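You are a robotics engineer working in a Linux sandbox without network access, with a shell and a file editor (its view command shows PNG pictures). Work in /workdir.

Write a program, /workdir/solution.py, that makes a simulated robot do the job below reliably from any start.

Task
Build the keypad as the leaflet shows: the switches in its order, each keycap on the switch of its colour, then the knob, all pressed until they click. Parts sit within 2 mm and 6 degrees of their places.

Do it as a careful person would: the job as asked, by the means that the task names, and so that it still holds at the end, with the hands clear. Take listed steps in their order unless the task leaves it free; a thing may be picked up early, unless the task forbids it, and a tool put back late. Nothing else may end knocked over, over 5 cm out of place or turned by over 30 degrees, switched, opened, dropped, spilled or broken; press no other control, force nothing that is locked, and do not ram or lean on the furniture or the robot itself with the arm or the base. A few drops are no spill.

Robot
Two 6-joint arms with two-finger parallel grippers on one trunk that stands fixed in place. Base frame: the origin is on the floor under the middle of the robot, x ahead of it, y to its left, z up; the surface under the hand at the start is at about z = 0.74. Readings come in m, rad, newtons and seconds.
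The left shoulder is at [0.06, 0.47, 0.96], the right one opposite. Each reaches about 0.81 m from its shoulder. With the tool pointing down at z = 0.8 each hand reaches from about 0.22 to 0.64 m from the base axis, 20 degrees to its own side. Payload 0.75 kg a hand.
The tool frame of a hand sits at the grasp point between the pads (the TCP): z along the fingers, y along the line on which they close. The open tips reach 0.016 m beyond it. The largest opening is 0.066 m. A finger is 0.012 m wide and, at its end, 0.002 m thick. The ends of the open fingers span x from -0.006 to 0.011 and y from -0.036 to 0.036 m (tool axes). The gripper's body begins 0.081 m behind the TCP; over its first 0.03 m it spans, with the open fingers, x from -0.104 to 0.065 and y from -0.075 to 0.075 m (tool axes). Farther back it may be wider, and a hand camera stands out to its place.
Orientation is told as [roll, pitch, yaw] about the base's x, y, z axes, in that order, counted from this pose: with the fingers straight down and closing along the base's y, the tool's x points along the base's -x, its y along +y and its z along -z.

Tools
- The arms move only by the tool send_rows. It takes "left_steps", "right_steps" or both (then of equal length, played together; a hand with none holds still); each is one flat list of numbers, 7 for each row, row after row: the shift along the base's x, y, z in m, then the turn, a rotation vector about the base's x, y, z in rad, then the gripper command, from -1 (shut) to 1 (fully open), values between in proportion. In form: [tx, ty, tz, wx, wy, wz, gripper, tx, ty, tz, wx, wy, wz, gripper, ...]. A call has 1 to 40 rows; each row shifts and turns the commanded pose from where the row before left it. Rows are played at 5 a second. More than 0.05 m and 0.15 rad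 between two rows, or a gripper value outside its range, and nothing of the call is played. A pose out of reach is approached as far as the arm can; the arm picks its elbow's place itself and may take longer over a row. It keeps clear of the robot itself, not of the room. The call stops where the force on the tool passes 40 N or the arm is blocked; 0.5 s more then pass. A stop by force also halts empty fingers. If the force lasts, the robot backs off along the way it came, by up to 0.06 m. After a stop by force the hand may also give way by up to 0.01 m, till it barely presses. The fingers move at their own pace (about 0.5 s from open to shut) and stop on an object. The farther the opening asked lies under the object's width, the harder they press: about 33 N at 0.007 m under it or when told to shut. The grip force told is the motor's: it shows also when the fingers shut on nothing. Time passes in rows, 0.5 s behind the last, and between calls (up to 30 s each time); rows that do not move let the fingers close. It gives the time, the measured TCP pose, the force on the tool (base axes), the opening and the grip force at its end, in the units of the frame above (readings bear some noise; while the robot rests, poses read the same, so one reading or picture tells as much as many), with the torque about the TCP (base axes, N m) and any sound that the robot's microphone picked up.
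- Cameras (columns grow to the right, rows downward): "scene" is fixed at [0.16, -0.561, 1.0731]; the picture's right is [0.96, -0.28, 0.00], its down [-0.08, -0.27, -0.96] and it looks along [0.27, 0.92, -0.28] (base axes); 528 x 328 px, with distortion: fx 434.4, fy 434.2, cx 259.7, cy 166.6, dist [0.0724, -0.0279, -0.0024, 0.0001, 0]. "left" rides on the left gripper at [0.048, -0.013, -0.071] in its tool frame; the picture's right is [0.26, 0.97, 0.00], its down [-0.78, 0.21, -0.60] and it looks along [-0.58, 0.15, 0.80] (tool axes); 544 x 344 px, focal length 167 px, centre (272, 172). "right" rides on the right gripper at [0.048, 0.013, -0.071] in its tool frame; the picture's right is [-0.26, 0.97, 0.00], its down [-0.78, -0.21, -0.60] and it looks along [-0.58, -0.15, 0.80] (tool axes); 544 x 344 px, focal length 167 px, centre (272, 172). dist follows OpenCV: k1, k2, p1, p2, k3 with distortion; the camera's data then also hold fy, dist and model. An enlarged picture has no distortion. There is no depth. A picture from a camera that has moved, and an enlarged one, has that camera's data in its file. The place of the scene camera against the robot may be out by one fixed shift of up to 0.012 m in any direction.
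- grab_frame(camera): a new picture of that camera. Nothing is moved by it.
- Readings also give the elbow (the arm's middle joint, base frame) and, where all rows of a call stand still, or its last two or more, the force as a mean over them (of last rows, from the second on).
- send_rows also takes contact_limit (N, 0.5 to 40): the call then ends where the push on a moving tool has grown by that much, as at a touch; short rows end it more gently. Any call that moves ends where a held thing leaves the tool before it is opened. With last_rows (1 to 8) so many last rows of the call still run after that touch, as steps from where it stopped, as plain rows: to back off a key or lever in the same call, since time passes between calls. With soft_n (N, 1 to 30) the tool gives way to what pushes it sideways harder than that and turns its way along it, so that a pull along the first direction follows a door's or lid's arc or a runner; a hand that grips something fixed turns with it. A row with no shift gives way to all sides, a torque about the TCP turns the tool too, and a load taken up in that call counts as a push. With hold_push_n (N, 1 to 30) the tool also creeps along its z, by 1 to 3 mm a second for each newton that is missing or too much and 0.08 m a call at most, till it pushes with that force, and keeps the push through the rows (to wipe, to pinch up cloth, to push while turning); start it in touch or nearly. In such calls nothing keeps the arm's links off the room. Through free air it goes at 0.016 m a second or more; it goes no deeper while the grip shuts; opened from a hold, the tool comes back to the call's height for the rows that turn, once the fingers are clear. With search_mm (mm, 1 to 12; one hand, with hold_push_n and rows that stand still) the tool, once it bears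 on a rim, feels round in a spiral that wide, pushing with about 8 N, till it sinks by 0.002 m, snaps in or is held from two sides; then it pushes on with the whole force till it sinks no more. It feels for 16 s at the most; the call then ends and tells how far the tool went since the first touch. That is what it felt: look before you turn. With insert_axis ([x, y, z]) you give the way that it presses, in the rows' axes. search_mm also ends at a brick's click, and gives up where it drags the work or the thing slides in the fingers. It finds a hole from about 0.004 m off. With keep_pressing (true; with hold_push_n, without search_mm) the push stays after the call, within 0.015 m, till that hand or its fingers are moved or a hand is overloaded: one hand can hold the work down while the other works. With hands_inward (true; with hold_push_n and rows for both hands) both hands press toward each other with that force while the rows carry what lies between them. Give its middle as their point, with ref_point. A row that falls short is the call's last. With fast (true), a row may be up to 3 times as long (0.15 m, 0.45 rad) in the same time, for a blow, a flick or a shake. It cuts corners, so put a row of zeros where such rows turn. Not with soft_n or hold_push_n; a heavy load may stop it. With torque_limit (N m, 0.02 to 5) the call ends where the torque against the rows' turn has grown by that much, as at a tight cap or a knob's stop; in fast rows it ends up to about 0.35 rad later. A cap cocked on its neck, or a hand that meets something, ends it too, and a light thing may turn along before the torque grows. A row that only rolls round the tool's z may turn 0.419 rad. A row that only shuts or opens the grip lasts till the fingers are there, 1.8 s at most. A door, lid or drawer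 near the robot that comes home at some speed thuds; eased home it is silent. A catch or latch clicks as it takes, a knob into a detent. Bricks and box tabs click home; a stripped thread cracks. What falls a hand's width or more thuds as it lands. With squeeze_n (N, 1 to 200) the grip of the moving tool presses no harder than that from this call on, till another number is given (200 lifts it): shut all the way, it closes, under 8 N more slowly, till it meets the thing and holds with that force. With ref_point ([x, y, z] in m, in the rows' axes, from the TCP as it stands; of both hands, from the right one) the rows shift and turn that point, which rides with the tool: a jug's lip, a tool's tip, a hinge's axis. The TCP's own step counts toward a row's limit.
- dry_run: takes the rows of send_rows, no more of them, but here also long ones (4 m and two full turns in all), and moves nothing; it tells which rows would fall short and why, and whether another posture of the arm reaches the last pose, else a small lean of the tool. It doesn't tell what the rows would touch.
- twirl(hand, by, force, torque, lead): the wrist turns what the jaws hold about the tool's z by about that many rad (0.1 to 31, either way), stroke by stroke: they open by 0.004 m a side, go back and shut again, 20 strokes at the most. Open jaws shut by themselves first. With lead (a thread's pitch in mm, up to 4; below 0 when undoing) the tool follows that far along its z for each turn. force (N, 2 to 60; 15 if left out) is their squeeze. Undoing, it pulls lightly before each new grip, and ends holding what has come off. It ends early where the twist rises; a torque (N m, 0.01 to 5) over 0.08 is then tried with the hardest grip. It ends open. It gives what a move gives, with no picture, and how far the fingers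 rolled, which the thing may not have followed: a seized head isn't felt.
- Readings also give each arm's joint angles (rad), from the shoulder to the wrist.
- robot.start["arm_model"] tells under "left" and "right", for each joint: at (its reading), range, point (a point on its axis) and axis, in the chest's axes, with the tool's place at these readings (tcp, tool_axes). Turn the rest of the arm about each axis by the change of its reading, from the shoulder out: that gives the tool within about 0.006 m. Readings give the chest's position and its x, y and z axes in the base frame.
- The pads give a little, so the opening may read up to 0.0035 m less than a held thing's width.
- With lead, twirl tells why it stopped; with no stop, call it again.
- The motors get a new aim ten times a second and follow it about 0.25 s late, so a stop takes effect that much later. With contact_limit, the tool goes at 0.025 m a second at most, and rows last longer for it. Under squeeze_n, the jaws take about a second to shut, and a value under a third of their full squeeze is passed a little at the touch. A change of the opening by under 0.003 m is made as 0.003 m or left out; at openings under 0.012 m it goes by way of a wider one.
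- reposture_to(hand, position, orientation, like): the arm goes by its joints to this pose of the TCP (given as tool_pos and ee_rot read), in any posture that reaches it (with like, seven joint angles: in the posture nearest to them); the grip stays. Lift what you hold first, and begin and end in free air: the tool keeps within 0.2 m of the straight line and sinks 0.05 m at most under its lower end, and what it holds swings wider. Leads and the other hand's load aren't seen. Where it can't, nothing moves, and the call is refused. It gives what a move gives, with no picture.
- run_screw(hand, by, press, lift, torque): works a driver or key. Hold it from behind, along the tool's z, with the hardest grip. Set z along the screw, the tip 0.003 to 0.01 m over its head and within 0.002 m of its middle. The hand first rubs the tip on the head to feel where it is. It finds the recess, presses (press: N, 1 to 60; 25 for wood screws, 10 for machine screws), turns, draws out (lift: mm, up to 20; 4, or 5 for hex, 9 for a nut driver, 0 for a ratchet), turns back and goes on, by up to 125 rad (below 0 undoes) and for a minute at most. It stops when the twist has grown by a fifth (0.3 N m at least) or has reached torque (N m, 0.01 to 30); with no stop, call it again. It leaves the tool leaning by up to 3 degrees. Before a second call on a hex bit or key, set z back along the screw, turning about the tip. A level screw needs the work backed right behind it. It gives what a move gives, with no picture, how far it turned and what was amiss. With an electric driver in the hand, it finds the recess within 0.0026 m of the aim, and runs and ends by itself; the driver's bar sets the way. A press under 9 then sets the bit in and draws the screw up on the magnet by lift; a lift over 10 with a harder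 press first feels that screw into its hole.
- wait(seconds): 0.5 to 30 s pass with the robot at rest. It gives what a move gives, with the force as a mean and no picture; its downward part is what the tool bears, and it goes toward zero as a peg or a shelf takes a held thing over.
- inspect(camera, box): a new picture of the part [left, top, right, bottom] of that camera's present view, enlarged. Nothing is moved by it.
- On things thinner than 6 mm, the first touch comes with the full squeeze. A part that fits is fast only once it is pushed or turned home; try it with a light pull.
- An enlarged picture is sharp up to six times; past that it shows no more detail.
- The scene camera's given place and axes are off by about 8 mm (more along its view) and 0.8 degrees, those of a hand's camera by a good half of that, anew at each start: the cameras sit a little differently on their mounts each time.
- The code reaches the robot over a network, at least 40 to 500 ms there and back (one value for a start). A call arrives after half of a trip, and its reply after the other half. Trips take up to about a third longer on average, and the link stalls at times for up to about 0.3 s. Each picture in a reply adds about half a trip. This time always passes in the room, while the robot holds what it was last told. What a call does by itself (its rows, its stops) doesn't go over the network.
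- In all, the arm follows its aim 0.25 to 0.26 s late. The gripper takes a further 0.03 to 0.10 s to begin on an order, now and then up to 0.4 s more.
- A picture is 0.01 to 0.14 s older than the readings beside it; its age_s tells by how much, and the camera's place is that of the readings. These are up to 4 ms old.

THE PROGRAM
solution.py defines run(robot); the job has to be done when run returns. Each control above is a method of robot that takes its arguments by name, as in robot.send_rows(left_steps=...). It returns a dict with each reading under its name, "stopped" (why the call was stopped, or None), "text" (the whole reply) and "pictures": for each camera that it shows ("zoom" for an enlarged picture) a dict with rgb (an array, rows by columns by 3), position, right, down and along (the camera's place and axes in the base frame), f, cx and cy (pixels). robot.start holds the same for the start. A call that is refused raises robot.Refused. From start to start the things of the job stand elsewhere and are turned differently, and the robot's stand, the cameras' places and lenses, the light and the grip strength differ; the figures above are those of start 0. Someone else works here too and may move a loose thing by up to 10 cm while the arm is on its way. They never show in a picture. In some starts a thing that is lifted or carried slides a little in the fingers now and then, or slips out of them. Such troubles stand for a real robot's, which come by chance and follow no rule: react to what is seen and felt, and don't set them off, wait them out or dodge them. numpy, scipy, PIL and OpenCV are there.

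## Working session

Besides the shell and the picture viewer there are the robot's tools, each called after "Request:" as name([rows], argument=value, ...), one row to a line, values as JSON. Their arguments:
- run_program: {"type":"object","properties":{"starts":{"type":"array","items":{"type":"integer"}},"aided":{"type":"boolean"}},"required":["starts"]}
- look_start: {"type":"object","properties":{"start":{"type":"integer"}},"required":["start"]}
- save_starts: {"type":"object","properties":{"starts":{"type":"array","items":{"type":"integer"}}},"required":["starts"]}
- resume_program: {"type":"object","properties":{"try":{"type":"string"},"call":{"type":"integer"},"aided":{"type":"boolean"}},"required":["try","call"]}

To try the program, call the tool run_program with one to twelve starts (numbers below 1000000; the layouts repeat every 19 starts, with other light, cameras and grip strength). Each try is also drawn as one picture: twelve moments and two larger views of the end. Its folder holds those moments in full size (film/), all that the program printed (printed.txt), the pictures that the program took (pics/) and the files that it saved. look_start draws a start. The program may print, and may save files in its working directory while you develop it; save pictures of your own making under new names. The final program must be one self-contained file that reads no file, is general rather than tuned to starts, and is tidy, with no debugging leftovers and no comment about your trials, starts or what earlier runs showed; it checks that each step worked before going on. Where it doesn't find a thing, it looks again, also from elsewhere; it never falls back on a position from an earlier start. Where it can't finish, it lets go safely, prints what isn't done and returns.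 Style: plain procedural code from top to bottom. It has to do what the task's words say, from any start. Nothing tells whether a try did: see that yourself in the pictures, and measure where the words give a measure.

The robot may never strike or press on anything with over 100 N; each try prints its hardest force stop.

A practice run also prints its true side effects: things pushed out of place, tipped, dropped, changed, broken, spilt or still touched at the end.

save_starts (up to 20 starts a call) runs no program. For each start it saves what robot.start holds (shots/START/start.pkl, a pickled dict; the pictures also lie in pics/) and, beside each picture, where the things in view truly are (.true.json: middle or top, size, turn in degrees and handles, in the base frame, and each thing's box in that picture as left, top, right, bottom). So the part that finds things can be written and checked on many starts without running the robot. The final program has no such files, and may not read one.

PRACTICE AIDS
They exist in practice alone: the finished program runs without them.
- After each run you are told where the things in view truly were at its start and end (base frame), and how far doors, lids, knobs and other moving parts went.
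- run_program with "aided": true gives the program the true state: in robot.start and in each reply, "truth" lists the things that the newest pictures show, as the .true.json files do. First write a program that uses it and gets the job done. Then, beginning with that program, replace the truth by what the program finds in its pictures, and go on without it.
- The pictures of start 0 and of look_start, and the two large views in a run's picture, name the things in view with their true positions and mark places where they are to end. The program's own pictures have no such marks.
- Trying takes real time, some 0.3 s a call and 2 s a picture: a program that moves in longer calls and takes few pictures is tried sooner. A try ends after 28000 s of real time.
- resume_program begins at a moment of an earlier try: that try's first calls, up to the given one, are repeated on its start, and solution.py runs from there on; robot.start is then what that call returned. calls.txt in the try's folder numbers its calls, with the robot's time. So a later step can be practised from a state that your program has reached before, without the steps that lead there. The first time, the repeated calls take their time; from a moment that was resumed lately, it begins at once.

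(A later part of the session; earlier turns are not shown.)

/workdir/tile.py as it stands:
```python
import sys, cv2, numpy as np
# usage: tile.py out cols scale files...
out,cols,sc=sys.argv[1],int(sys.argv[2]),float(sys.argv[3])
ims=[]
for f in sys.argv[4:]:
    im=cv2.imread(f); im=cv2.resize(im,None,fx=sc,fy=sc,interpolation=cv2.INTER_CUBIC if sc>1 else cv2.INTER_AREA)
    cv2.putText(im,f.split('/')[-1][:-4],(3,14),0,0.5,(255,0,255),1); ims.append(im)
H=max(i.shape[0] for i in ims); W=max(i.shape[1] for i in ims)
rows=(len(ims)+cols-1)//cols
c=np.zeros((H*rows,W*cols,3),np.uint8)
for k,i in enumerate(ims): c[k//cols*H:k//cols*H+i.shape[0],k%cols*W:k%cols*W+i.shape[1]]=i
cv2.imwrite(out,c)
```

View /workdir/tmp/t.png

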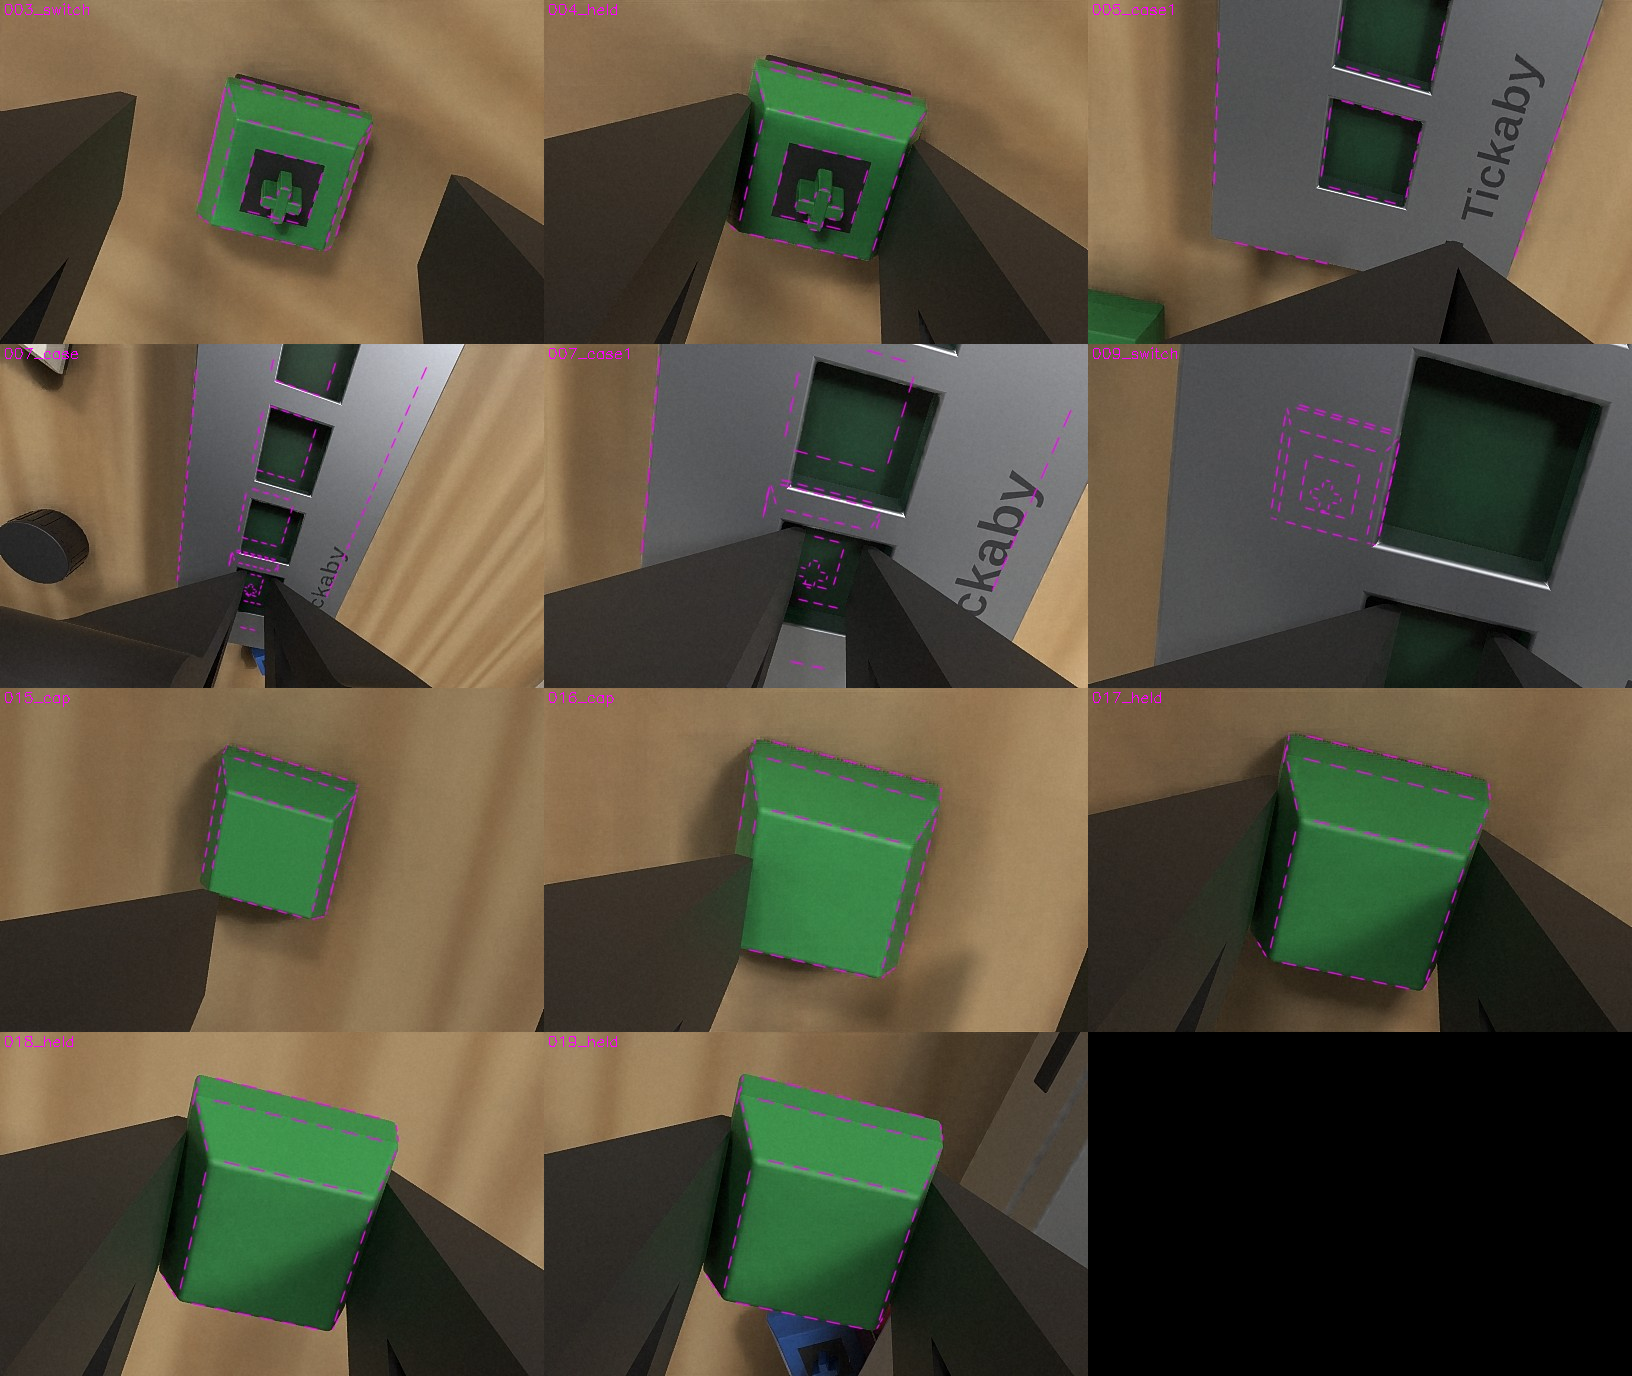

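View /workdir/runs/018_start0/film.png

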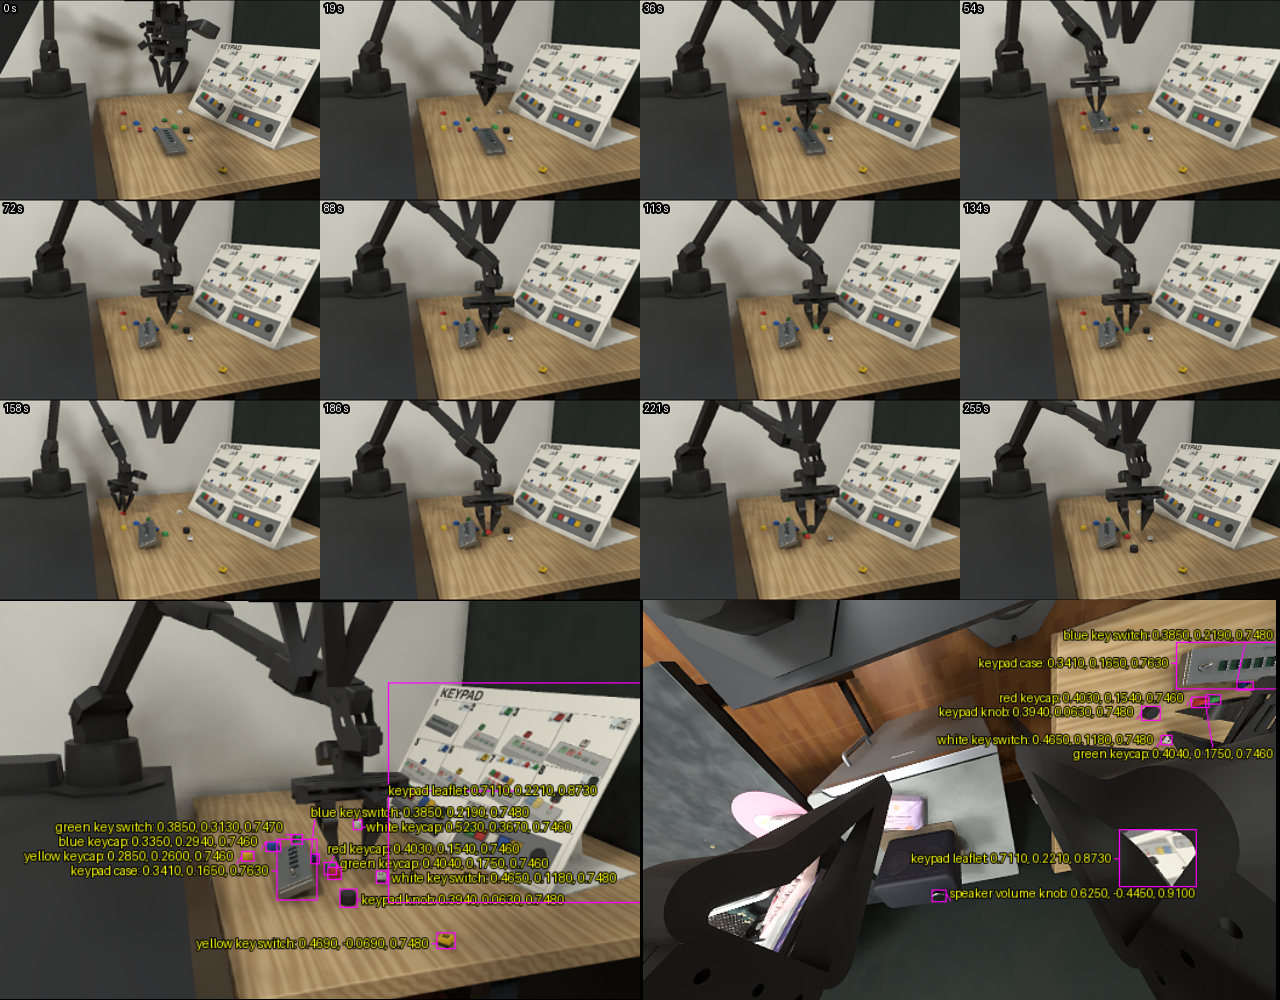

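```bash
cd /workdir && ls && cat src/a_geometry.py src/b_shapes.py src/c_fit.py
```

```text
__pycache__
ana1.py
ana2.py
ana3.py
ana4.py
ana5.py
build.py
calib1.py
calib2.py
calib3.py
dev.py
devlib.py
exp1.py
fing.py
fing2.py
fing3.py
fing4.py
kin.py
lay.py
lib.py
mont.py
pics
reach.py
runs
shots
show.sh
solution.py
src
start0
tile.py
tmp
vis.py
whole.py
"""Builds the keypad: switches in the leaflet's order, keycaps by colour, then the knob.

Every thing is located by fitting an edge model to enlarged pictures of a hand camera. Poses are 4x4
matrices. A hand's pose is that of its fingertips: z up along the fingers, y along the closing line,
x away from the camera.
"""
import cv2
import numpy as np
from scipy.spatial import ConvexHull
from scipy.spatial.transform import Rotation
from dev import *  #dev

MM = 0.001
UP = np.array([0.0, 0.0, 1.0])
TABLE = 0.74
PLATE = TABLE + 18.5 * MM


# ---------------------------------------------------------------- poses

def frame(rot=None, pos=(0, 0, 0)):
    pose = np.eye(4)
    if rot is not None:
        pose[:3, :3] = rot
    pose[:3, 3] = pos
    return pose


def turn(vector):
    return cv2.Rodrigues(np.asarray(vector, float))[0]


def spin(angle, pos=(0, 0, 0)):
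    return frame(turn([0, 0, angle]), pos)


def shifted(pose, shift):
    return frame(pose[:3, :3], pose[:3, 3] + shift)


def inv(pose):
    return frame(pose[:3, :3].T, -pose[:3, :3].T @ pose[:3, 3])


def apply(pose, points):
    return np.asarray(points) @ pose[:3, :3].T + pose[:3, 3]


def gap(a, b):
    """Shift and turn from pose a to pose b, in the outer axes."""
    return np.r_[b[:3, 3] - a[:3, 3], Rotation.from_matrix(b[:3, :3] @ a[:3, :3].T).as_rotvec()]


def offset(a, b):
    """Shift and turn from pose a to pose b, in the axes of a."""
    return gap(np.eye(4), inv(a) @ b)


def tilt_of(pose):
    """The turn about a level axis that takes the vertical to the pose's z."""
    axis = np.cross(UP, pose[:3, 2])
    size = np.linalg.norm(axis)
    return axis * np.arctan2(size, pose[2, 2]) / max(size, 1e-9)


def yaw_of(pose):
    level = turn(-tilt_of(pose)) @ pose[:3, :3]
    return np.arctan2(level[1, 0], level[0, 0])


def unit(vector):
    return vector / np.linalg.norm(vector)


def wrapped(angle):
    return (angle + np.pi) % (2 * np.pi) - np.pi


# ---------------------------------------------------------------- shapes (sizes in mm)

def box(half_x, half_y, z, x=0.0, y=0.0):
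    return np.array([[x + i * half_x, y + j * half_y, z] for i, j in ((1, 1), (-1, 1), (-1, -1), (1, -1))]) * MM


def square(half, z, x=0.0):
    return box(half, half, z, x)


def circle(radius, z, x=0.0, count=32):
    angles = np.arange(count) * 2 * np.pi / count
    return np.c_[x + radius * np.cos(angles), radius * np.sin(angles), np.full(count, z)] * MM


def solid(*rings):
    """The planes of the convex body around these points."""
    return np.unique(ConvexHull(np.vstack(rings)).equations.round(7), axis=0)


def loop(ring, dark=0):
    """Edges round a ring; dark says that the inside is the darker side."""
    return [(a, b, dark) for a, b in zip(ring, np.roll(ring, -1, axis=0))]


def posts(lower, upper):
    return [(a, b, 0) for a, b in zip(lower, upper)]


def model(edges, solids, piece=2.5 * MM):
    """Cuts edges into short pieces; solids are the bodies that may hide them."""
    pieces, dark = [], []
    for a, b, shade in edges:
        count = round(np.linalg.norm(b - a) / piece)
        cuts = np.linspace(0.06, 0.94, count + 1) if count > 1 else [0.15, 0.85]
        pieces += [(a + (b - a) * s, a + (b - a) * t) for s, t in zip(cuts, cuts[1:])]
        dark += [shade] * (len(cuts) - 1)
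    return {"pieces": np.array(pieces), "dark": np.array(dark), "solids": solids}


def switch_shape(hf=7.8, zf=1.78, ht=6.23, zt=6.15, hd=3.6, zs=10.07, arm=2.02, th=0.61):
    foot, waist, top = square(hf, 0), square(hf, zf), square(ht, zt)
    bars = [(box(x, y, zt), box(x, y, zs)) for x, y in ((arm, th), (th, arm))]
    quarter = np.array([[arm, th, zs], [th, th, zs], [th, arm, zs]]) * MM
    cross = np.vstack([apply(spin(k * np.pi / 2), quarter) for k in range(4)])
    edges = loop(foot) + loop(waist) + loop(top) + posts(waist, top) + loop(square(hd, zt + 0.05), 1) + loop(cross)
    return model(edges, [solid(foot, waist, top), solid(*bars[0]), solid(*bars[1])])


def cap_shape(hf=9.0, hw=8.9, zf=4.6, ht=6.97, zt=11.55):
    foot, waist, top = square(hf, 0), square(hw, zf), square(ht, zt)
    return model(loop(foot) + loop(waist) + loop(top) + posts(foot, waist) + posts(waist, top), [solid(foot, waist, top)])


def knob_shape(r=11.0, h=16.0, rt=11.0):
    foot, top = circle(r, 0), circle(rt, h)
    return model(loop(foot, 1) + loop(top), [solid(foot, top)])


def case_shape(L=76.0, W=25.85, x0=-54.9, hh=7.05, zh=-0.4, xs=56.0, rs=2.1, zs=13.5, y0=-2.0):
    edges = loop(box(L, W, 0, 0, y0)) + loop(circle(rs, zs, xs, 8))
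    for k in range(5):
        edges += loop(square(hh, zh, x0 + 19.05 * k), 1)
    return model(edges, [solid(circle(3, 0, xs, 12), circle(3, zs - 2, xs, 12), circle(rs, zs, xs, 12))], 4 * MM)


def finger_shape(width):
    """The outline of both fingertips as the hand's camera sees them, and the room they take."""
    edges, solids = [], []
    for s in (-1, 1):
        y = width / 2 / MM - 0.1
        near, far, outer = np.array([[-5.1, s * y, 0], [5.1, s * y, 0], [-4.85, s * (y + 1.88), 0]]) * MM
        edges += [(near, far, s), (far, far + 16 * MM * np.array([0.34, 0.09 * s, 1]), s),
                  (outer + 16 * MM * np.array([-0.2, 0.43 * s, 1]), outer, s)]
        solids.append(solid(box(5.6, 1.4, -0.5, 0, s * (y + 1)), box(23, 10, 60, 4, s * (y + 14))))
    return model(edges, []), solids


def joined(placed):
    """One model of several (shape, pose) pairs."""
    return {"pieces": np.vstack([apply(pose, shape["pieces"]) for shape, pose in placed]),
            "dark": np.concatenate([shape["dark"] for shape, _ in placed]),
            "solids": [planes @ inv(pose) for shape, pose in placed for planes in shape["solids"]]}


SHAPES = {"switch": switch_shape(), "cap": cap_shape(), "knob": knob_shape(), "case": case_shape()}
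WIDTH = {"switch": 15.6 * MM, "cap": 18 * MM, "knob": 22 * MM}
TOP = {"switch": 10 * MM, "cap": 11.5 * MM, "knob": 16 * MM}
RESTS_AT = {"switch": TABLE + 4.8 * MM, "cap": TABLE, "knob": TABLE, "case": PLATE}
SEAT = {"switch": 0.0, "cap": 6.2 * MM, "knob": 3 * MM}


def seat_of(kind, place):
    """Where a part belongs, in the case's axes."""
    return frame(None, [(56 if kind == "knob" else -54.9 + 19.05 * place) * MM, 0, SEAT[kind]])


def keypad_shape(seated):
    """The case with the parts that are on it, given as (kind, place) pairs."""
    return joined([(SHAPES["case"], np.eye(4))] + [(SHAPES[kind], seat_of(kind, place)) for kind, place in seated])


# ---------------------------------------------------------------- fitting a shape to pictures

def camera_pose(pic):
    u, _, vt = np.linalg.svd(np.array([pic["right"], pic["down"], pic["along"]]).T)
    return frame(u @ vt, pic["position"])


def project(pic, points):
    """Pixels of points given in the camera's axes."""
    return points[..., :2] / np.maximum(points[..., 2:], 1e-4) * pic["f"] + [pic["cx"] - 0.5, pic["cy"] - 0.5]


def hidden(points, solids, eye):
    result = np.zeros(len(points), bool)
    for planes in solids:
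        depth = points @ planes[:, :3].T + planes[:, 3] + 0.03 * MM
        rate = (eye - points) @ planes[:, :3].T
        crossing = -depth / np.where(np.abs(rate) < 1e-12, 1e-12, rate)
        result |= np.where(rate < 0, crossing, 0).max(axis=1) < np.where(rate >= 0, crossing, 1).min(axis=1).clip(max=1)
    return result


def visible(pic, shape, pose):
    """The pieces that show in a picture, and the pixels of their ends."""
    ends = apply(pose, shape["pieces"])
    pixels = project(pic, ends)
    rows, columns = pic["rgb"].shape[:2]
    inside = ((pixels > 3) & (pixels < [columns - 4, rows - 4])).all(axis=(1, 2)) & (ends[..., 2] > 0.01).all(axis=1)
    index = np.flatnonzero(inside & (np.linalg.norm(pixels[:, 1] - pixels[:, 0], axis=1) > 1))
    covered = hidden(shape["pieces"][index].reshape(-1, 3), shape["solids"], inv(pose)[:3, 3])
    covered |= hidden(ends[index].reshape(-1, 3), pic["in front"], np.zeros(3))
    index = index[~covered.reshape(-1, 2).any(axis=1)]
    return index, pixels[index]


def normals(pixels):
    along = pixels[:, 1] - pixels[:, 0]
    return along[:, ::-1] * [1, -1] / np.linalg.norm(along, axis=1, keepdims=True)


def contrast(change, dark):
    """How strong a change of colour is; none where it runs against the expected shade."""
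    return np.linalg.norm(change, axis=-1) * (change.sum(axis=-1) * dark <= 0)


def find_edges(pic, pixels, dark, reach):
    """For each piece the best edge within reach pixels across it: normal, pixel and strength."""
    normal = normals(pixels)
    steps = np.arange(-reach - 1.5, reach + 1.6, 0.5)
    line = pixels[:, :1] + np.linspace(0, 1, 9)[:, None] * (pixels[:, 1:] - pixels[:, :1])
    grid = (line[:, :, None] + steps[:, None] * normal[:, None, None]).astype(np.float32)
    strip = cv2.remap(pic["smooth"], grid.reshape(-1, len(steps), 2), None, cv2.INTER_LINEAR, borderMode=cv2.BORDER_REPLICATE)
    strip = strip.reshape(len(pixels), 9, len(steps), 3).mean(axis=1)
    slope = contrast(strip[:, 2:] - strip[:, :-2], dark[:, None])
    middle = slope[:, 1:-1]
    score = middle * (middle >= slope[:, :-2]) * (middle > slope[:, 2:]) / (1 + (2 * steps[2:-2] / reach) ** 2)
    best = score.argmax(axis=1)
    a, b, c = (slope[np.arange(len(pixels)), best + k] for k in range(3))
    shift = steps[best + 2] + np.clip(0.25 * (a - c) / np.minimum(a - 2 * b + c, -1e-6), -0.5, 0.5)
    return normal, pixels.mean(axis=1) + normal * shift[:, None], b * (score.max(axis=1) > 0)


def fit(pics, shape, pose, sigma, reaches=(8, 6, 4, 3, 2, 2)):
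    """Refines a pose in the camera's axes. Also gives the share of the pieces that lie on an edge."""
    prior, stiffness = pose, 1 / np.asarray(sigma) ** 2
    for reach in reaches:
        marks = []
        for pic in pics:
            index, pixels = visible(pic, shape, pose)
            if len(index):
                marks.append((pic, shape["pieces"][index].mean(axis=1), *find_edges(pic, pixels, shape["dark"][index], reach)))
        if sum(len(mark[1]) for mark in marks) < 12:
            return prior, 0.0
        for _ in range(4):
            slopes, misses, trusts = [], [], []
            for pic, points, normal, found, strength in marks:
                seen = apply(pose, points)
                slope = np.c_[normal, -(normal * seen[:, :2]).sum(axis=1) / seen[:, 2]] * (pic["f"] / seen[:, 2:]) @ pose[:3, :3]
                slopes.append(np.c_[slope, np.cross(points, slope)])
                misses.append(((found - project(pic, seen)) * normal).sum(axis=1))
                trusts.append(strength ** 2 / (strength ** 2 + 9))
            slope, miss, trust = np.vstack(slopes), np.concatenate(misses), np.concatenate(trusts)
            weight = trust / (1 + (miss / (0.3 * reach)) ** 2)
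            step = np.linalg.solve(slope.T @ (slope * weight[:, None]) + np.diag(stiffness),
                                   slope.T @ (weight * miss) + stiffness * offset(pose, prior))
            pose = pose @ frame(turn(step[3:]), step[:3])
    return pose, float(np.mean(trust * (np.abs(miss) < 1)))


def slide(pic, shape, pose, reach):
    """Slides a shape across the picture, by up to reach pixels, to where its edges match best."""
    index, pixels = visible(pic, shape, pose)
    if len(index) < 12:
        return pose
    image = cv2.copyMakeBorder(cv2.GaussianBlur(pic["smooth"], (0, 0), 1.2), reach, reach, reach, reach, cv2.BORDER_REPLICATE)
    by_u, by_v = cv2.Sobel(image, -1, 1, 0) / 8, cv2.Sobel(image, -1, 0, 1) / 8
    score = 0
    for (u, v), normal, dark in zip(pixels.mean(axis=1).round().astype(int), normals(pixels).tolist(), shape["dark"][index]):
        window = np.s_[v:v + 2 * reach + 1, u:u + 2 * reach + 1]
        strength = contrast(by_u[window] * normal[0] + by_v[window] * normal[1], dark)
        score = score + strength / (strength + 5)
    v, u = np.unravel_index(score.argmax(), score.shape)
    depth = apply(pose, shape["pieces"][index].mean(axis=(0, 1)))[2]
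    return shifted(pose, np.array([u - reach, v - reach, 0]) * depth / pic["f"])
```

```bash
cd /workdir && cat src/d_arm.py src/e_look.py
```

```text
# ---------------------------------------------------------------- the arms

JOINTS = [0, 1, 3, 4, 5, 6]
STIFFNESS = np.array([43, 265, 227, 10.4, 37, 10.4])
TIPS = frame(np.diag([-1.0, 1, -1]), [3 * MM, 0, 16 * MM])


def read_tips(reply, name):
    rot = Rotation.from_euler("xyz", reply[name + "_ee_rot"]).as_matrix()
    return frame(rot @ TIPS[:3, :3], reply[name + "_tool_pos"]) @ TIPS


def new_arm(robot, name):
    start = robot.start
    links = start["arm_model"][name]
    chest = frame(np.array(start["chest axes"]).T, start["chest position"])
    u, _, vt = np.linalg.svd(np.array(links["tool_axes"]).T)
    pic = robot.grab_frame(camera=name)["pictures"][name]
    read = read_tips(start, name)
    mount = inv(read) @ camera_pose(pic)
    arm = {"robot": robot, "name": name, "lens": {key: pic[key] for key in ("f", "cx", "cy")},
           "size": np.array(pic["rgb"].shape[1::-1]), "told mount": mount, "mount": mount,
           "zero": np.array(links["at"])[JOINTS], "range": np.array(links["range"])[JOINTS],
           "points": apply(chest, np.array(links["point"])[JOINTS]),
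           "axes": [unit(chest[:3, :3] @ axis) for axis in np.array(links["axis"])[JOINTS]],
           "hand": chest @ frame(u @ vt, links["tcp"]) @ TIPS,
           "aim": read, "side": np.zeros(6), "tilt": np.eye(3), "lift": 0.0, "held": None,
           "opening": start[name + "_grip_width"]}
    arm["joints"] = arm["zero"]
    take_readings(arm, start)
    return arm


def forward(arm, joints):
    """The hand's pose at these joint angles, and how it moves with each."""
    pose, points, axes = np.eye(4), [], []
    for axis, point, angle in zip(arm["axes"], arm["points"], joints - arm["zero"]):
        points.append(apply(pose, point))
        axes.append(pose[:3, :3] @ axis)
        rot = turn(axis * angle)
        pose = pose @ frame(rot, point - rot @ point)
    pose = pose @ arm["hand"]
    return pose, np.vstack([np.cross(axes, pose[:3, 3] - np.array(points)).T, np.transpose(axes)])


def solve(arm, pose, joints):
    """Joint angles for a pose, searched from the given ones, and whether they reach it."""
    for _ in range(20):
        reached, slopes = forward(arm, joints)
        miss = gap(reached, pose)
        if np.abs(miss).max() < 1e-5:
            return joints, True
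        step = np.linalg.solve(slopes.T @ slopes + 1e-6 * np.eye(6), slopes.T @ miss)
        joints = joints + step / max(1, np.abs(step).max() / 0.4)
    return joints, False


def outward(arm, pose):
    return unit((pose[:3, 3] - arm["points"][0]) * [1, 1, 0])


def radius(arm, pose):
    return np.linalg.norm((pose[:3, 3] - arm["points"][0])[:2])


def corrected(arm, read):
    """The readings are tilted and too high or low by what the camera last showed; this takes it out."""
    return frame(arm["tilt"] @ read[:3, :3], read[:3, 3] + arm["lift"] * UP)


def as_read(arm, pose):
    return frame(arm["tilt"].T @ pose[:3, :3], pose[:3, 3] - arm["lift"] * UP)


def hand(arm):
    return corrected(arm, arm["read"])


def take_readings(arm, reply):
    name = arm["name"]
    arm["read"] = read_tips(reply, name)
    arm["joints"] = solve(arm, arm["read"], np.array(reply[name + "_joint angles"])[JOINTS])[0]
    arm["width"] = reply[name + "_grip_width"]
    arm["force"] = np.array(reply.get(name + "_mean force", reply[name + "_wrist_force"]))


def send(arm, aims, **options):
    """Commands the hand through these poses. Tells whether it got through unhindered."""
    rows = [[*gap(a @ inv(TIPS), b @ inv(TIPS)), np.clip(arm["opening"] / 0.033 - 1, -1, 1)]
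            for a, b in zip([arm["aim"]] + aims, aims)]
    lag = arm["aim"][:3, 3] - arm["read"][:3, 3]
    for first in range(0, len(rows), 40):
        steps = [float(value) for row in rows[first:first + 40] for value in row]
        reply = arm["robot"].send_rows(**{arm["name"] + "_steps": steps}, **options)
        take_readings(arm, reply)
        arm["clicked"] = arm.get("clicked") or any(
            line.startswith("heard") and ("snap" in line or "click" in line) for line in reply["text"].splitlines())
        log_move(arm, aims, reply)  #dev
        if reply["stopped"] or "out of reach" in reply["text"]:
            arm["aim"] = arm["read"] if reply["stopped"] else shifted(arm["read"], lag)
            return False
    arm["aim"] = aims[-1]
    return True


def set_opening(arm, opening):
    arm["opening"] = opening
    return send(arm, [arm["aim"]] * 2)


def play(arm, pose):
    """How far each joint trails its command while it moves; the shoulder's grows with its load."""
    return np.array([4.5, 24 * radius(arm, pose), 5.5, 1.5, 2.5, 3]) * 0.001


def sweep(arm, poses, **options):
    """Leads the hand through close-set poses, with each joint's command ahead by its play."""
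    joints, side = arm["joints"], arm["side"]
    bias = gap(forward(arm, joints + side * play(arm, arm["read"]))[0], arm["aim"])
    aims = []
    for pose in poses:
        ahead, reached = solve(arm, as_read(arm, pose), joints)
        if reached:
            side = np.clip(side + (ahead - joints) / 0.002, -1, 1)
            joints = ahead
        aim = forward(arm, joints + side * play(arm, pose))[0]
        aims += line(aims[-1] if aims else arm["aim"], frame(turn(bias[3:]) @ aim[:3, :3], aim[:3, 3] + bias[:3]), 0.045, 0.14)
    arm["side"] = side
    return send(arm, aims + aims[-1:], **options)


def line(a, b, step=0.025, angle=0.11):
    """Evenly set poses from just after a to b."""
    change = gap(a, b)
    count = int(max(np.linalg.norm(change[:3]) / step, np.linalg.norm(change[3:]) / angle)) + 1
    return [frame(turn(change[3:] * s) @ a[:3, :3], a[:3, 3] + change[:3] * s) for s in np.arange(1, count + 1) / count]


def creep(arm, shift):
    """A small shift of the command; the hand follows it closely while no joint turns back."""
    aims = line(arm["aim"], shifted(arm["aim"], shift), 0.004)
    return send(arm, aims + aims[-1:])


def rise(arm, height):
    """Straight up, without the sideways swing that the joints' play would cause."""
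    now = hand(arm)
    poses = line(now, shifted(now, 0.004 * UP), 0.002) + line(shifted(now, 0.004 * UP), shifted(now, height * UP), 0.012)
    return sweep(arm, poses)


def press(arm, limit):
    """Pushes straight down ever harder, till a click is heard or the force is at its limit, and eases off."""
    start, slopes = arm["aim"], forward(arm, arm["joints"])[1]
    per_newton = slopes @ (slopes[:3].T @ -UP / STIFFNESS)
    aims, force = [], 0
    while not arm["clicked"] and arm["force"][2] < limit and force < limit + 15:
        force += np.clip(limit + 1 - arm["force"][2], 2, 4)
        aims.append(frame(turn(per_newton[3:] * force) @ start[:3, :3], start[:3, 3] + per_newton[:3] * force))
        if not send(arm, aims[-1:] * 2):
            return arm["clicked"]
    log("  pressed", arm["clicked"], arm["force"], "cmd", force)  #dev
    send(arm, aims[-2::-2] + [start])
    return arm["clicked"]


# ---------------------------------------------------------------- looking with a hand's camera

def eye(arm):
    return hand(arm) @ arm["mount"]


def look(arm, point, zoom):
    """An enlarged picture round a point, with the bodies that stand in front: the fingers and what they hold."""
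    half = arm["size"] / 2 / zoom
    centre = np.clip(project(arm["lens"], apply(inv(eye(arm)), point)), half + 0.01, arm["size"] - half - 0.01)
    reply = arm["robot"].inspect(camera=arm["name"], box=[float(value) for value in (*(centre - half), *(centre + half))])
    pic = dict(reply["pictures"]["zoom"])
    arm["read"] = camera_pose(pic) @ inv(arm["told mount"])
    pic["smooth"] = cv2.GaussianBlur(pic["rgb"].astype(np.float32), (0, 0), 0.7)
    bodies = finger_shape(arm["width"])[1]
    if arm["held"]:
        bodies += [planes @ inv(arm["held"]["in hand"]) for planes in SHAPES[arm["held"]["kind"]]["solids"]]
    pic["in front"] = [planes @ arm["mount"] for planes in bodies]
    log_truth(reply)  #dev
    return pic


def calibrate(arm):
    """Finds how the camera really sits on the hand from where it sees the fingertips."""
    pic = look(arm, hand(arm)[:3, 3], 3)
    pic["in front"] = []
    shape = finger_shape(arm["width"])[0]
    fits = [fit([pic], shape, slide(pic, shape, shifted(inv(arm["told mount"]), depth * MM * UP), 75), [0.01] * 3 + [0.002] * 3)
            for depth in (-10, -5, 0, 5, 10)]
    pose, quality = max(fits, key=lambda found: found[1])
    log("calibrate", arm["name"], round(quality, 2), fmt(offset(inv(arm["told mount"]), pose)))  #dev
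    show([pic], shape, pose, "fingers")  #dev
    if quality > 0.8:
        arm["mount"] = inv(pose)
    return quality > 0.8


def stand(arm, kind, seen):
    """Takes a pose in the camera's axes as that of a thing upright on the table, and corrects the readings by it."""
    arm["tilt"] = turn(-tilt_of(eye(arm) @ seen)) @ arm["tilt"]
    arm["lift"] += RESTS_AT[kind] - (eye(arm) @ seen)[2, 3]
    return eye(arm) @ seen


def sight(arm, kind, shape, pose, pics, reach, sigma):
    """Fits a thing that is expected near a pose. Gives its pose, or None."""
    seen = inv(eye(arm)) @ pose
    if reach:
        seen = slide(pics[0], shape, seen, int(reach * pics[0]["f"] / np.linalg.norm(seen[:3, 3])) + 2)
    seen, quality = fit(pics, shape, seen, sigma)
    log("  sight", kind, round(quality, 2), "vs guess", fmt(gap(pose, eye(arm) @ seen)), "tilt", np.degrees(tilt_of(frame(arm["tilt"]))).round(1), round(arm["lift"] * 1000, 1))  #dev
    show(pics, shape, seen, kind)  #dev
    return stand(arm, kind, seen) if quality > 0.45 else None


def sight_part(arm, part, reach):
    pic = look(arm, apply(part["pose"], 0.004 * UP), 6)
    pose = sight(arm, part["kind"], SHAPES[part["kind"]], part["pose"], [pic], reach, [0.004] * 3 + [0.01, 0.01, 0.1])
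    if pose is not None:
        part["pose"] = pose
    return pose is not None


def sight_keypad(arm, world, seat, reach):
    """Fits the case with all that sits on it, from a wide picture and a close one of the given seat."""
    centre = apply(world["case"], seat[:3, 3])
    pics = [look(arm, (centre + world["case"][:3, 3]) / 2, 1.7), look(arm, centre, 4)]
    sigma = [0.004] * 3 + [0.02] * 3 if reach > 0.002 else [0.001] * 3 + [0.002] * 3
    pose = sight(arm, "case", keypad_shape(world["seated"]), world["case"], pics, reach, sigma)
    if pose is not None:
        world["case"] = pose
    return pose is not None


def sight_held(arm):
    """Checks that the part is still between the fingers and measures how it sits there."""
    part = arm["held"]
    shape = SHAPES[part["kind"]]
    if arm["width"] < 0.6 * WIDTH[part["kind"]]:
        return False
    pic = look(arm, apply(hand(arm) @ part["in hand"], 0.004 * UP), 6)
    pic["in front"] = pic["in front"][:2]
    seen = slide(pic, shape, inv(arm["mount"]) @ part["in hand"], 40)
    seen, quality = fit([pic], shape, seen, [0.003] * 3 + [0.01, 0.05, 0.01])
    log("  held", part["kind"], round(quality, 2), fmt(offset(np.eye(4), arm["mount"] @ seen)), "width", arm["width"])  #dev
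    show([pic], shape, seen, "held")  #dev
    if quality > 0.4:
        part["in hand"] = arm["mount"] @ seen
    return quality > 0.4
```

```bash
cd /workdir && cat exp1.py dev.py build.py show.sh
```

```text
def truth_pose(name):
    t=TRUTH[name]; kind='switch' if 'switch' in name else 'cap' if 'keycap' in name else 'case' if 'case' in name else 'knob'
    P=spin(np.radians(t['yaw']),[*t['centre'][:2],RESTS_AT[kind]])
    return (P@frame(None,[0,.002,0]) if kind=='case' else P),kind
def slant(arm,goal,sign=1):
    out=outward(arm,goal); return .25*out+.25*sign*np.cross(UP,out)-UP
def run_in(arm,goal,height):
    s=slant(arm,goal); a,b=shifted(goal,-s*(height+.012)),shifted(goal,-s*height)
    sweep(arm,line(hand(arm),a)+line(a,b,.005))
    log('  run-in miss',fmt(gap(b,hand(arm))))
def creep_to(arm,goal,heights):
    s=slant(arm,goal)
    for h in heights:
        creep(arm,(goal[:3,3]-s*h)-hand(arm)[:3,3]); out=outward(arm,goal); e=gap(shifted(goal,-s*h),hand(arm))
        log('  creep',h,np.array([e[:3]@out,e[:3]@np.cross(UP,out),e[2]])*1000,np.degrees(e[3:]),arm['force'])
def pick(arm,name,z):
    P,kind=truth_pose(name); P=max((P@spin(k*np.pi/2) for k in range(4)),key=lambda Q:Q[1,0]+Q[0,0])
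    part=dict(kind=kind,pose=P); G=frame(None,[0,0,z]); arm['opening']=WIDTH[kind]+.013
    run_in(arm,shifted(P@G,[0,0,0]),.045); sight_part(arm,part,.008)
    run_in(arm,part['pose']@G,.016); sight_part(arm,part,.002)
    creep_to(arm,part['pose']@G,(.009,.004,.0015,0))
    I=inv(hand(arm))@part['pose']; set_opening(arm,0)
    part['in hand']=frame(None,I[:3,3]*[1,0,1]); arm['held']=part
    log('before grip',fmt(offset(np.eye(4),I))); sight_held(arm); rise(arm,.055); sight_held(arm); return part
def place(arm,world,part,k,off=(0,0,0),first=.005):
    kind=part['kind']; seat=seat_of(kind,k)@spin(np.pi)
    goal=lambda h=0:shifted(world['case']@seat@inv(part['in hand']),first*UP+np.array(off))
    run_in(arm,goal(),.028); sight_held(arm); sight_keypad(arm,world,seat,.006)
    run_in(arm,goal(),.016); creep_to(arm,goal(),(.011,.007)); sight_keypad(arm,world,seat,0)
    creep_to(arm,goal(),(.004,.002,0)); arm['clicked']=False
    for i in range(9):
        creep(arm,slant(arm,goal())*.0015); log('  down',fmt(offset(world['case']@seat,hand(arm)@part['in hand'])),arm['force'],arm['clicked'])
        if arm['force'][2]>6: break
    press(arm,25); log('  end',fmt(offset(world['case']@seat,hand(arm)@part['in hand'])))
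    sight_held(arm); set_opening(arm,WIDTH[kind]+.012); arm['held']=None; rise(arm,.02)
    world['seated'].append((kind,k)); sight_keypad(arm,world,seat,.003); check(arm,world,part,seat); rise(arm,.025)
def check(arm,world,part,seat):
    P=world['case']@seat; pic=look(arm,apply(P,.004*UP),6); sh=SHAPES[part['kind']]
    seen,quality=fit([pic],sh,slide(pic,sh,inv(eye(arm))@P,30),[.004]*3+[.02]*3); show([pic],sh,seen,'check'); log('  CHECK',round(quality,2),fmt(offset(P,eye(arm)@seen)))
def run(robot):
    log_truth(robot.start); L,R=new_arm(robot,'left'),new_arm(robot,'right'); world=dict(arms=[L,R],seated=[],case=truth_pose('keypad case')[0])
    sweep(R,line(hand(R),spin(0,[.25,-.3,1.05])))
    L['opening']=.04; sweep(L,line(hand(L),spin(0.5,[.42,.3,.83]))); calibrate(L)
    place(L,world,pick(L,'green key switch',.0018),0)
    place(L,world,pick(L,'red key switch',.003),1)
    place(L,world,pick(L,'green keycap',.002),0)
    place(L,world,pick(L,'red keycap',.002),1)
    place(L,world,pick(L,'keypad knob',.006),0,first=.011)
    dump(world)
import numpy as np, cv2, pickle, sys
np.set_printoptions(precision=2,suppress=True,linewidth=250)
__all__=['log','fmt','log_move','show','log_truth','TRUTH','dump','restore','keep']
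OUT=[]; N=[0]; TRUTH={}; G={}
def g(): 
    f=sys._getframe(2); return f.f_globals
def log(*a):
    if not OUT: OUT.append(open('dev.txt','w'))
    print(*a,file=OUT[0],flush=True)
def fmt(e): return np.r_[e[:3]*1000,np.degrees(e[3:])].round(2)
def log_truth(r):
    for t in r.get('truth') or []: TRUTH[t['name']]=t
def log_move(arm,aims,r):
    S=g(); h=arm['name']; log_truth(r)
    extra=[l for l in r['text'].split('\n') if not l.startswith(('left_','right_','time','chest','left joints','right joints','stops so'))]
    log(f"      {sys._getframe(2).f_code.co_name}<{sys._getframe(3).f_code.co_name} {h[0]} t{r['time']:.1f}",'at',(S['hand'](arm)[:3,3]*1000).round(1),'lag',fmt(S['gap'](aims[-1],arm['read'])),'F',arm['force'],'w',round(arm['width']*1000,1),*(['!!',extra] if extra else []))
def overlay(S,pic,shape,pose,k=1):
    im=cv2.resize(pic['rgb'][:,:,::-1],None,fx=k,fy=k,interpolation=cv2.INTER_CUBIC)
    for a,b in S['visible'](pic,shape,pose)[1]:
        a,b=a*.8+b*.2,a*.2+b*.8
        cv2.line(im,tuple(((a+.5)*k*16-8).astype(int)),tuple(((b+.5)*k*16-8).astype(int)),(255,0,255),1,cv2.LINE_AA,4)
    return im
def show(pics,shape,pose,name):
    S=g(); N[0]+=1
    if not OUT: log()
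    log(f'     [{N[0]:03d}]')
    for i,pic in enumerate(pics): cv2.imwrite(f'{N[0]:03d}_{name}{i or ""}.jpg',overlay(S,pic,shape,pose),[cv2.IMWRITE_JPEG_QUALITY,90])
    L=sys._getframe(1).f_locals; arm=L.get('arm')
    with open('fits.pkl','ab') as f:
        pickle.dump(dict(n=N[0],name=name,pose=pose,quality=L.get('quality'),pics=[{**{k:v for k,v in p.items() if k not in('smooth','rgb')},'png':cv2.imencode('.png',p['rgb'])[1]} for p in pics],
            arm=arm and {k:v for k,v in arm.items() if k in('read','mount','tilt','lift','width','name')},kind=L.get('kind') or (L.get('part') or {}).get('kind'),seated=list((sys._getframe(2).f_locals.get('world') or {}).get('seated',[]))),f)
def keep(name,obj): pickle.dump(obj,open(name+'.pkl','wb'))
def strip(o):
    if isinstance(o,dict) and 'arms' in o:
        return {**o,'arms':[{k:v for k,v in a.items() if k!='robot'} for a in o['arms']]}
    return o
def dump(world,name='state'): pickle.dump(strip(world),open(name+'.pkl','wb'))
def restore(robot,run,name='state'):
    w=pickle.load(open(f'/workdir/runs/{run}/{name}.pkl','rb'))
    for a in w['arms']: a['robot']=robot
    return w
import sys,glob,re
# usage: build.py [final | extra.py]   -> solution.py (and whole.py for offline import)
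arg=sys.argv[1] if len(sys.argv)>1 else ''
s=''.join(open(f).read() for f in sorted(glob.glob('/workdir/src/*.py')))
dev=s.replace('from dev import *  #dev',"import sys; sys.path.insert(0,'/workdir')\nfrom dev import *")
open('/workdir/whole.py','w').write(dev)
if arg=='final': out=''.join(l for l in s.splitlines(True) if not l.rstrip().endswith('#dev'))
else: out=dev+(open(arg).read() if arg else '')
open('/workdir/solution.py','w').write(out.rstrip()+'\n')
#!/bin/bash
# show.sh run pattern...  : tile the overlay pictures
d=$(ls -d runs/${1}* | tail -1); shift; f=""; for p in "$@"; do f="$f $(ls $d/${p}*.jpg)"; done; python3 tile.py tmp/t.png ${COLS:-3} ${SC:-1.0} $f
```

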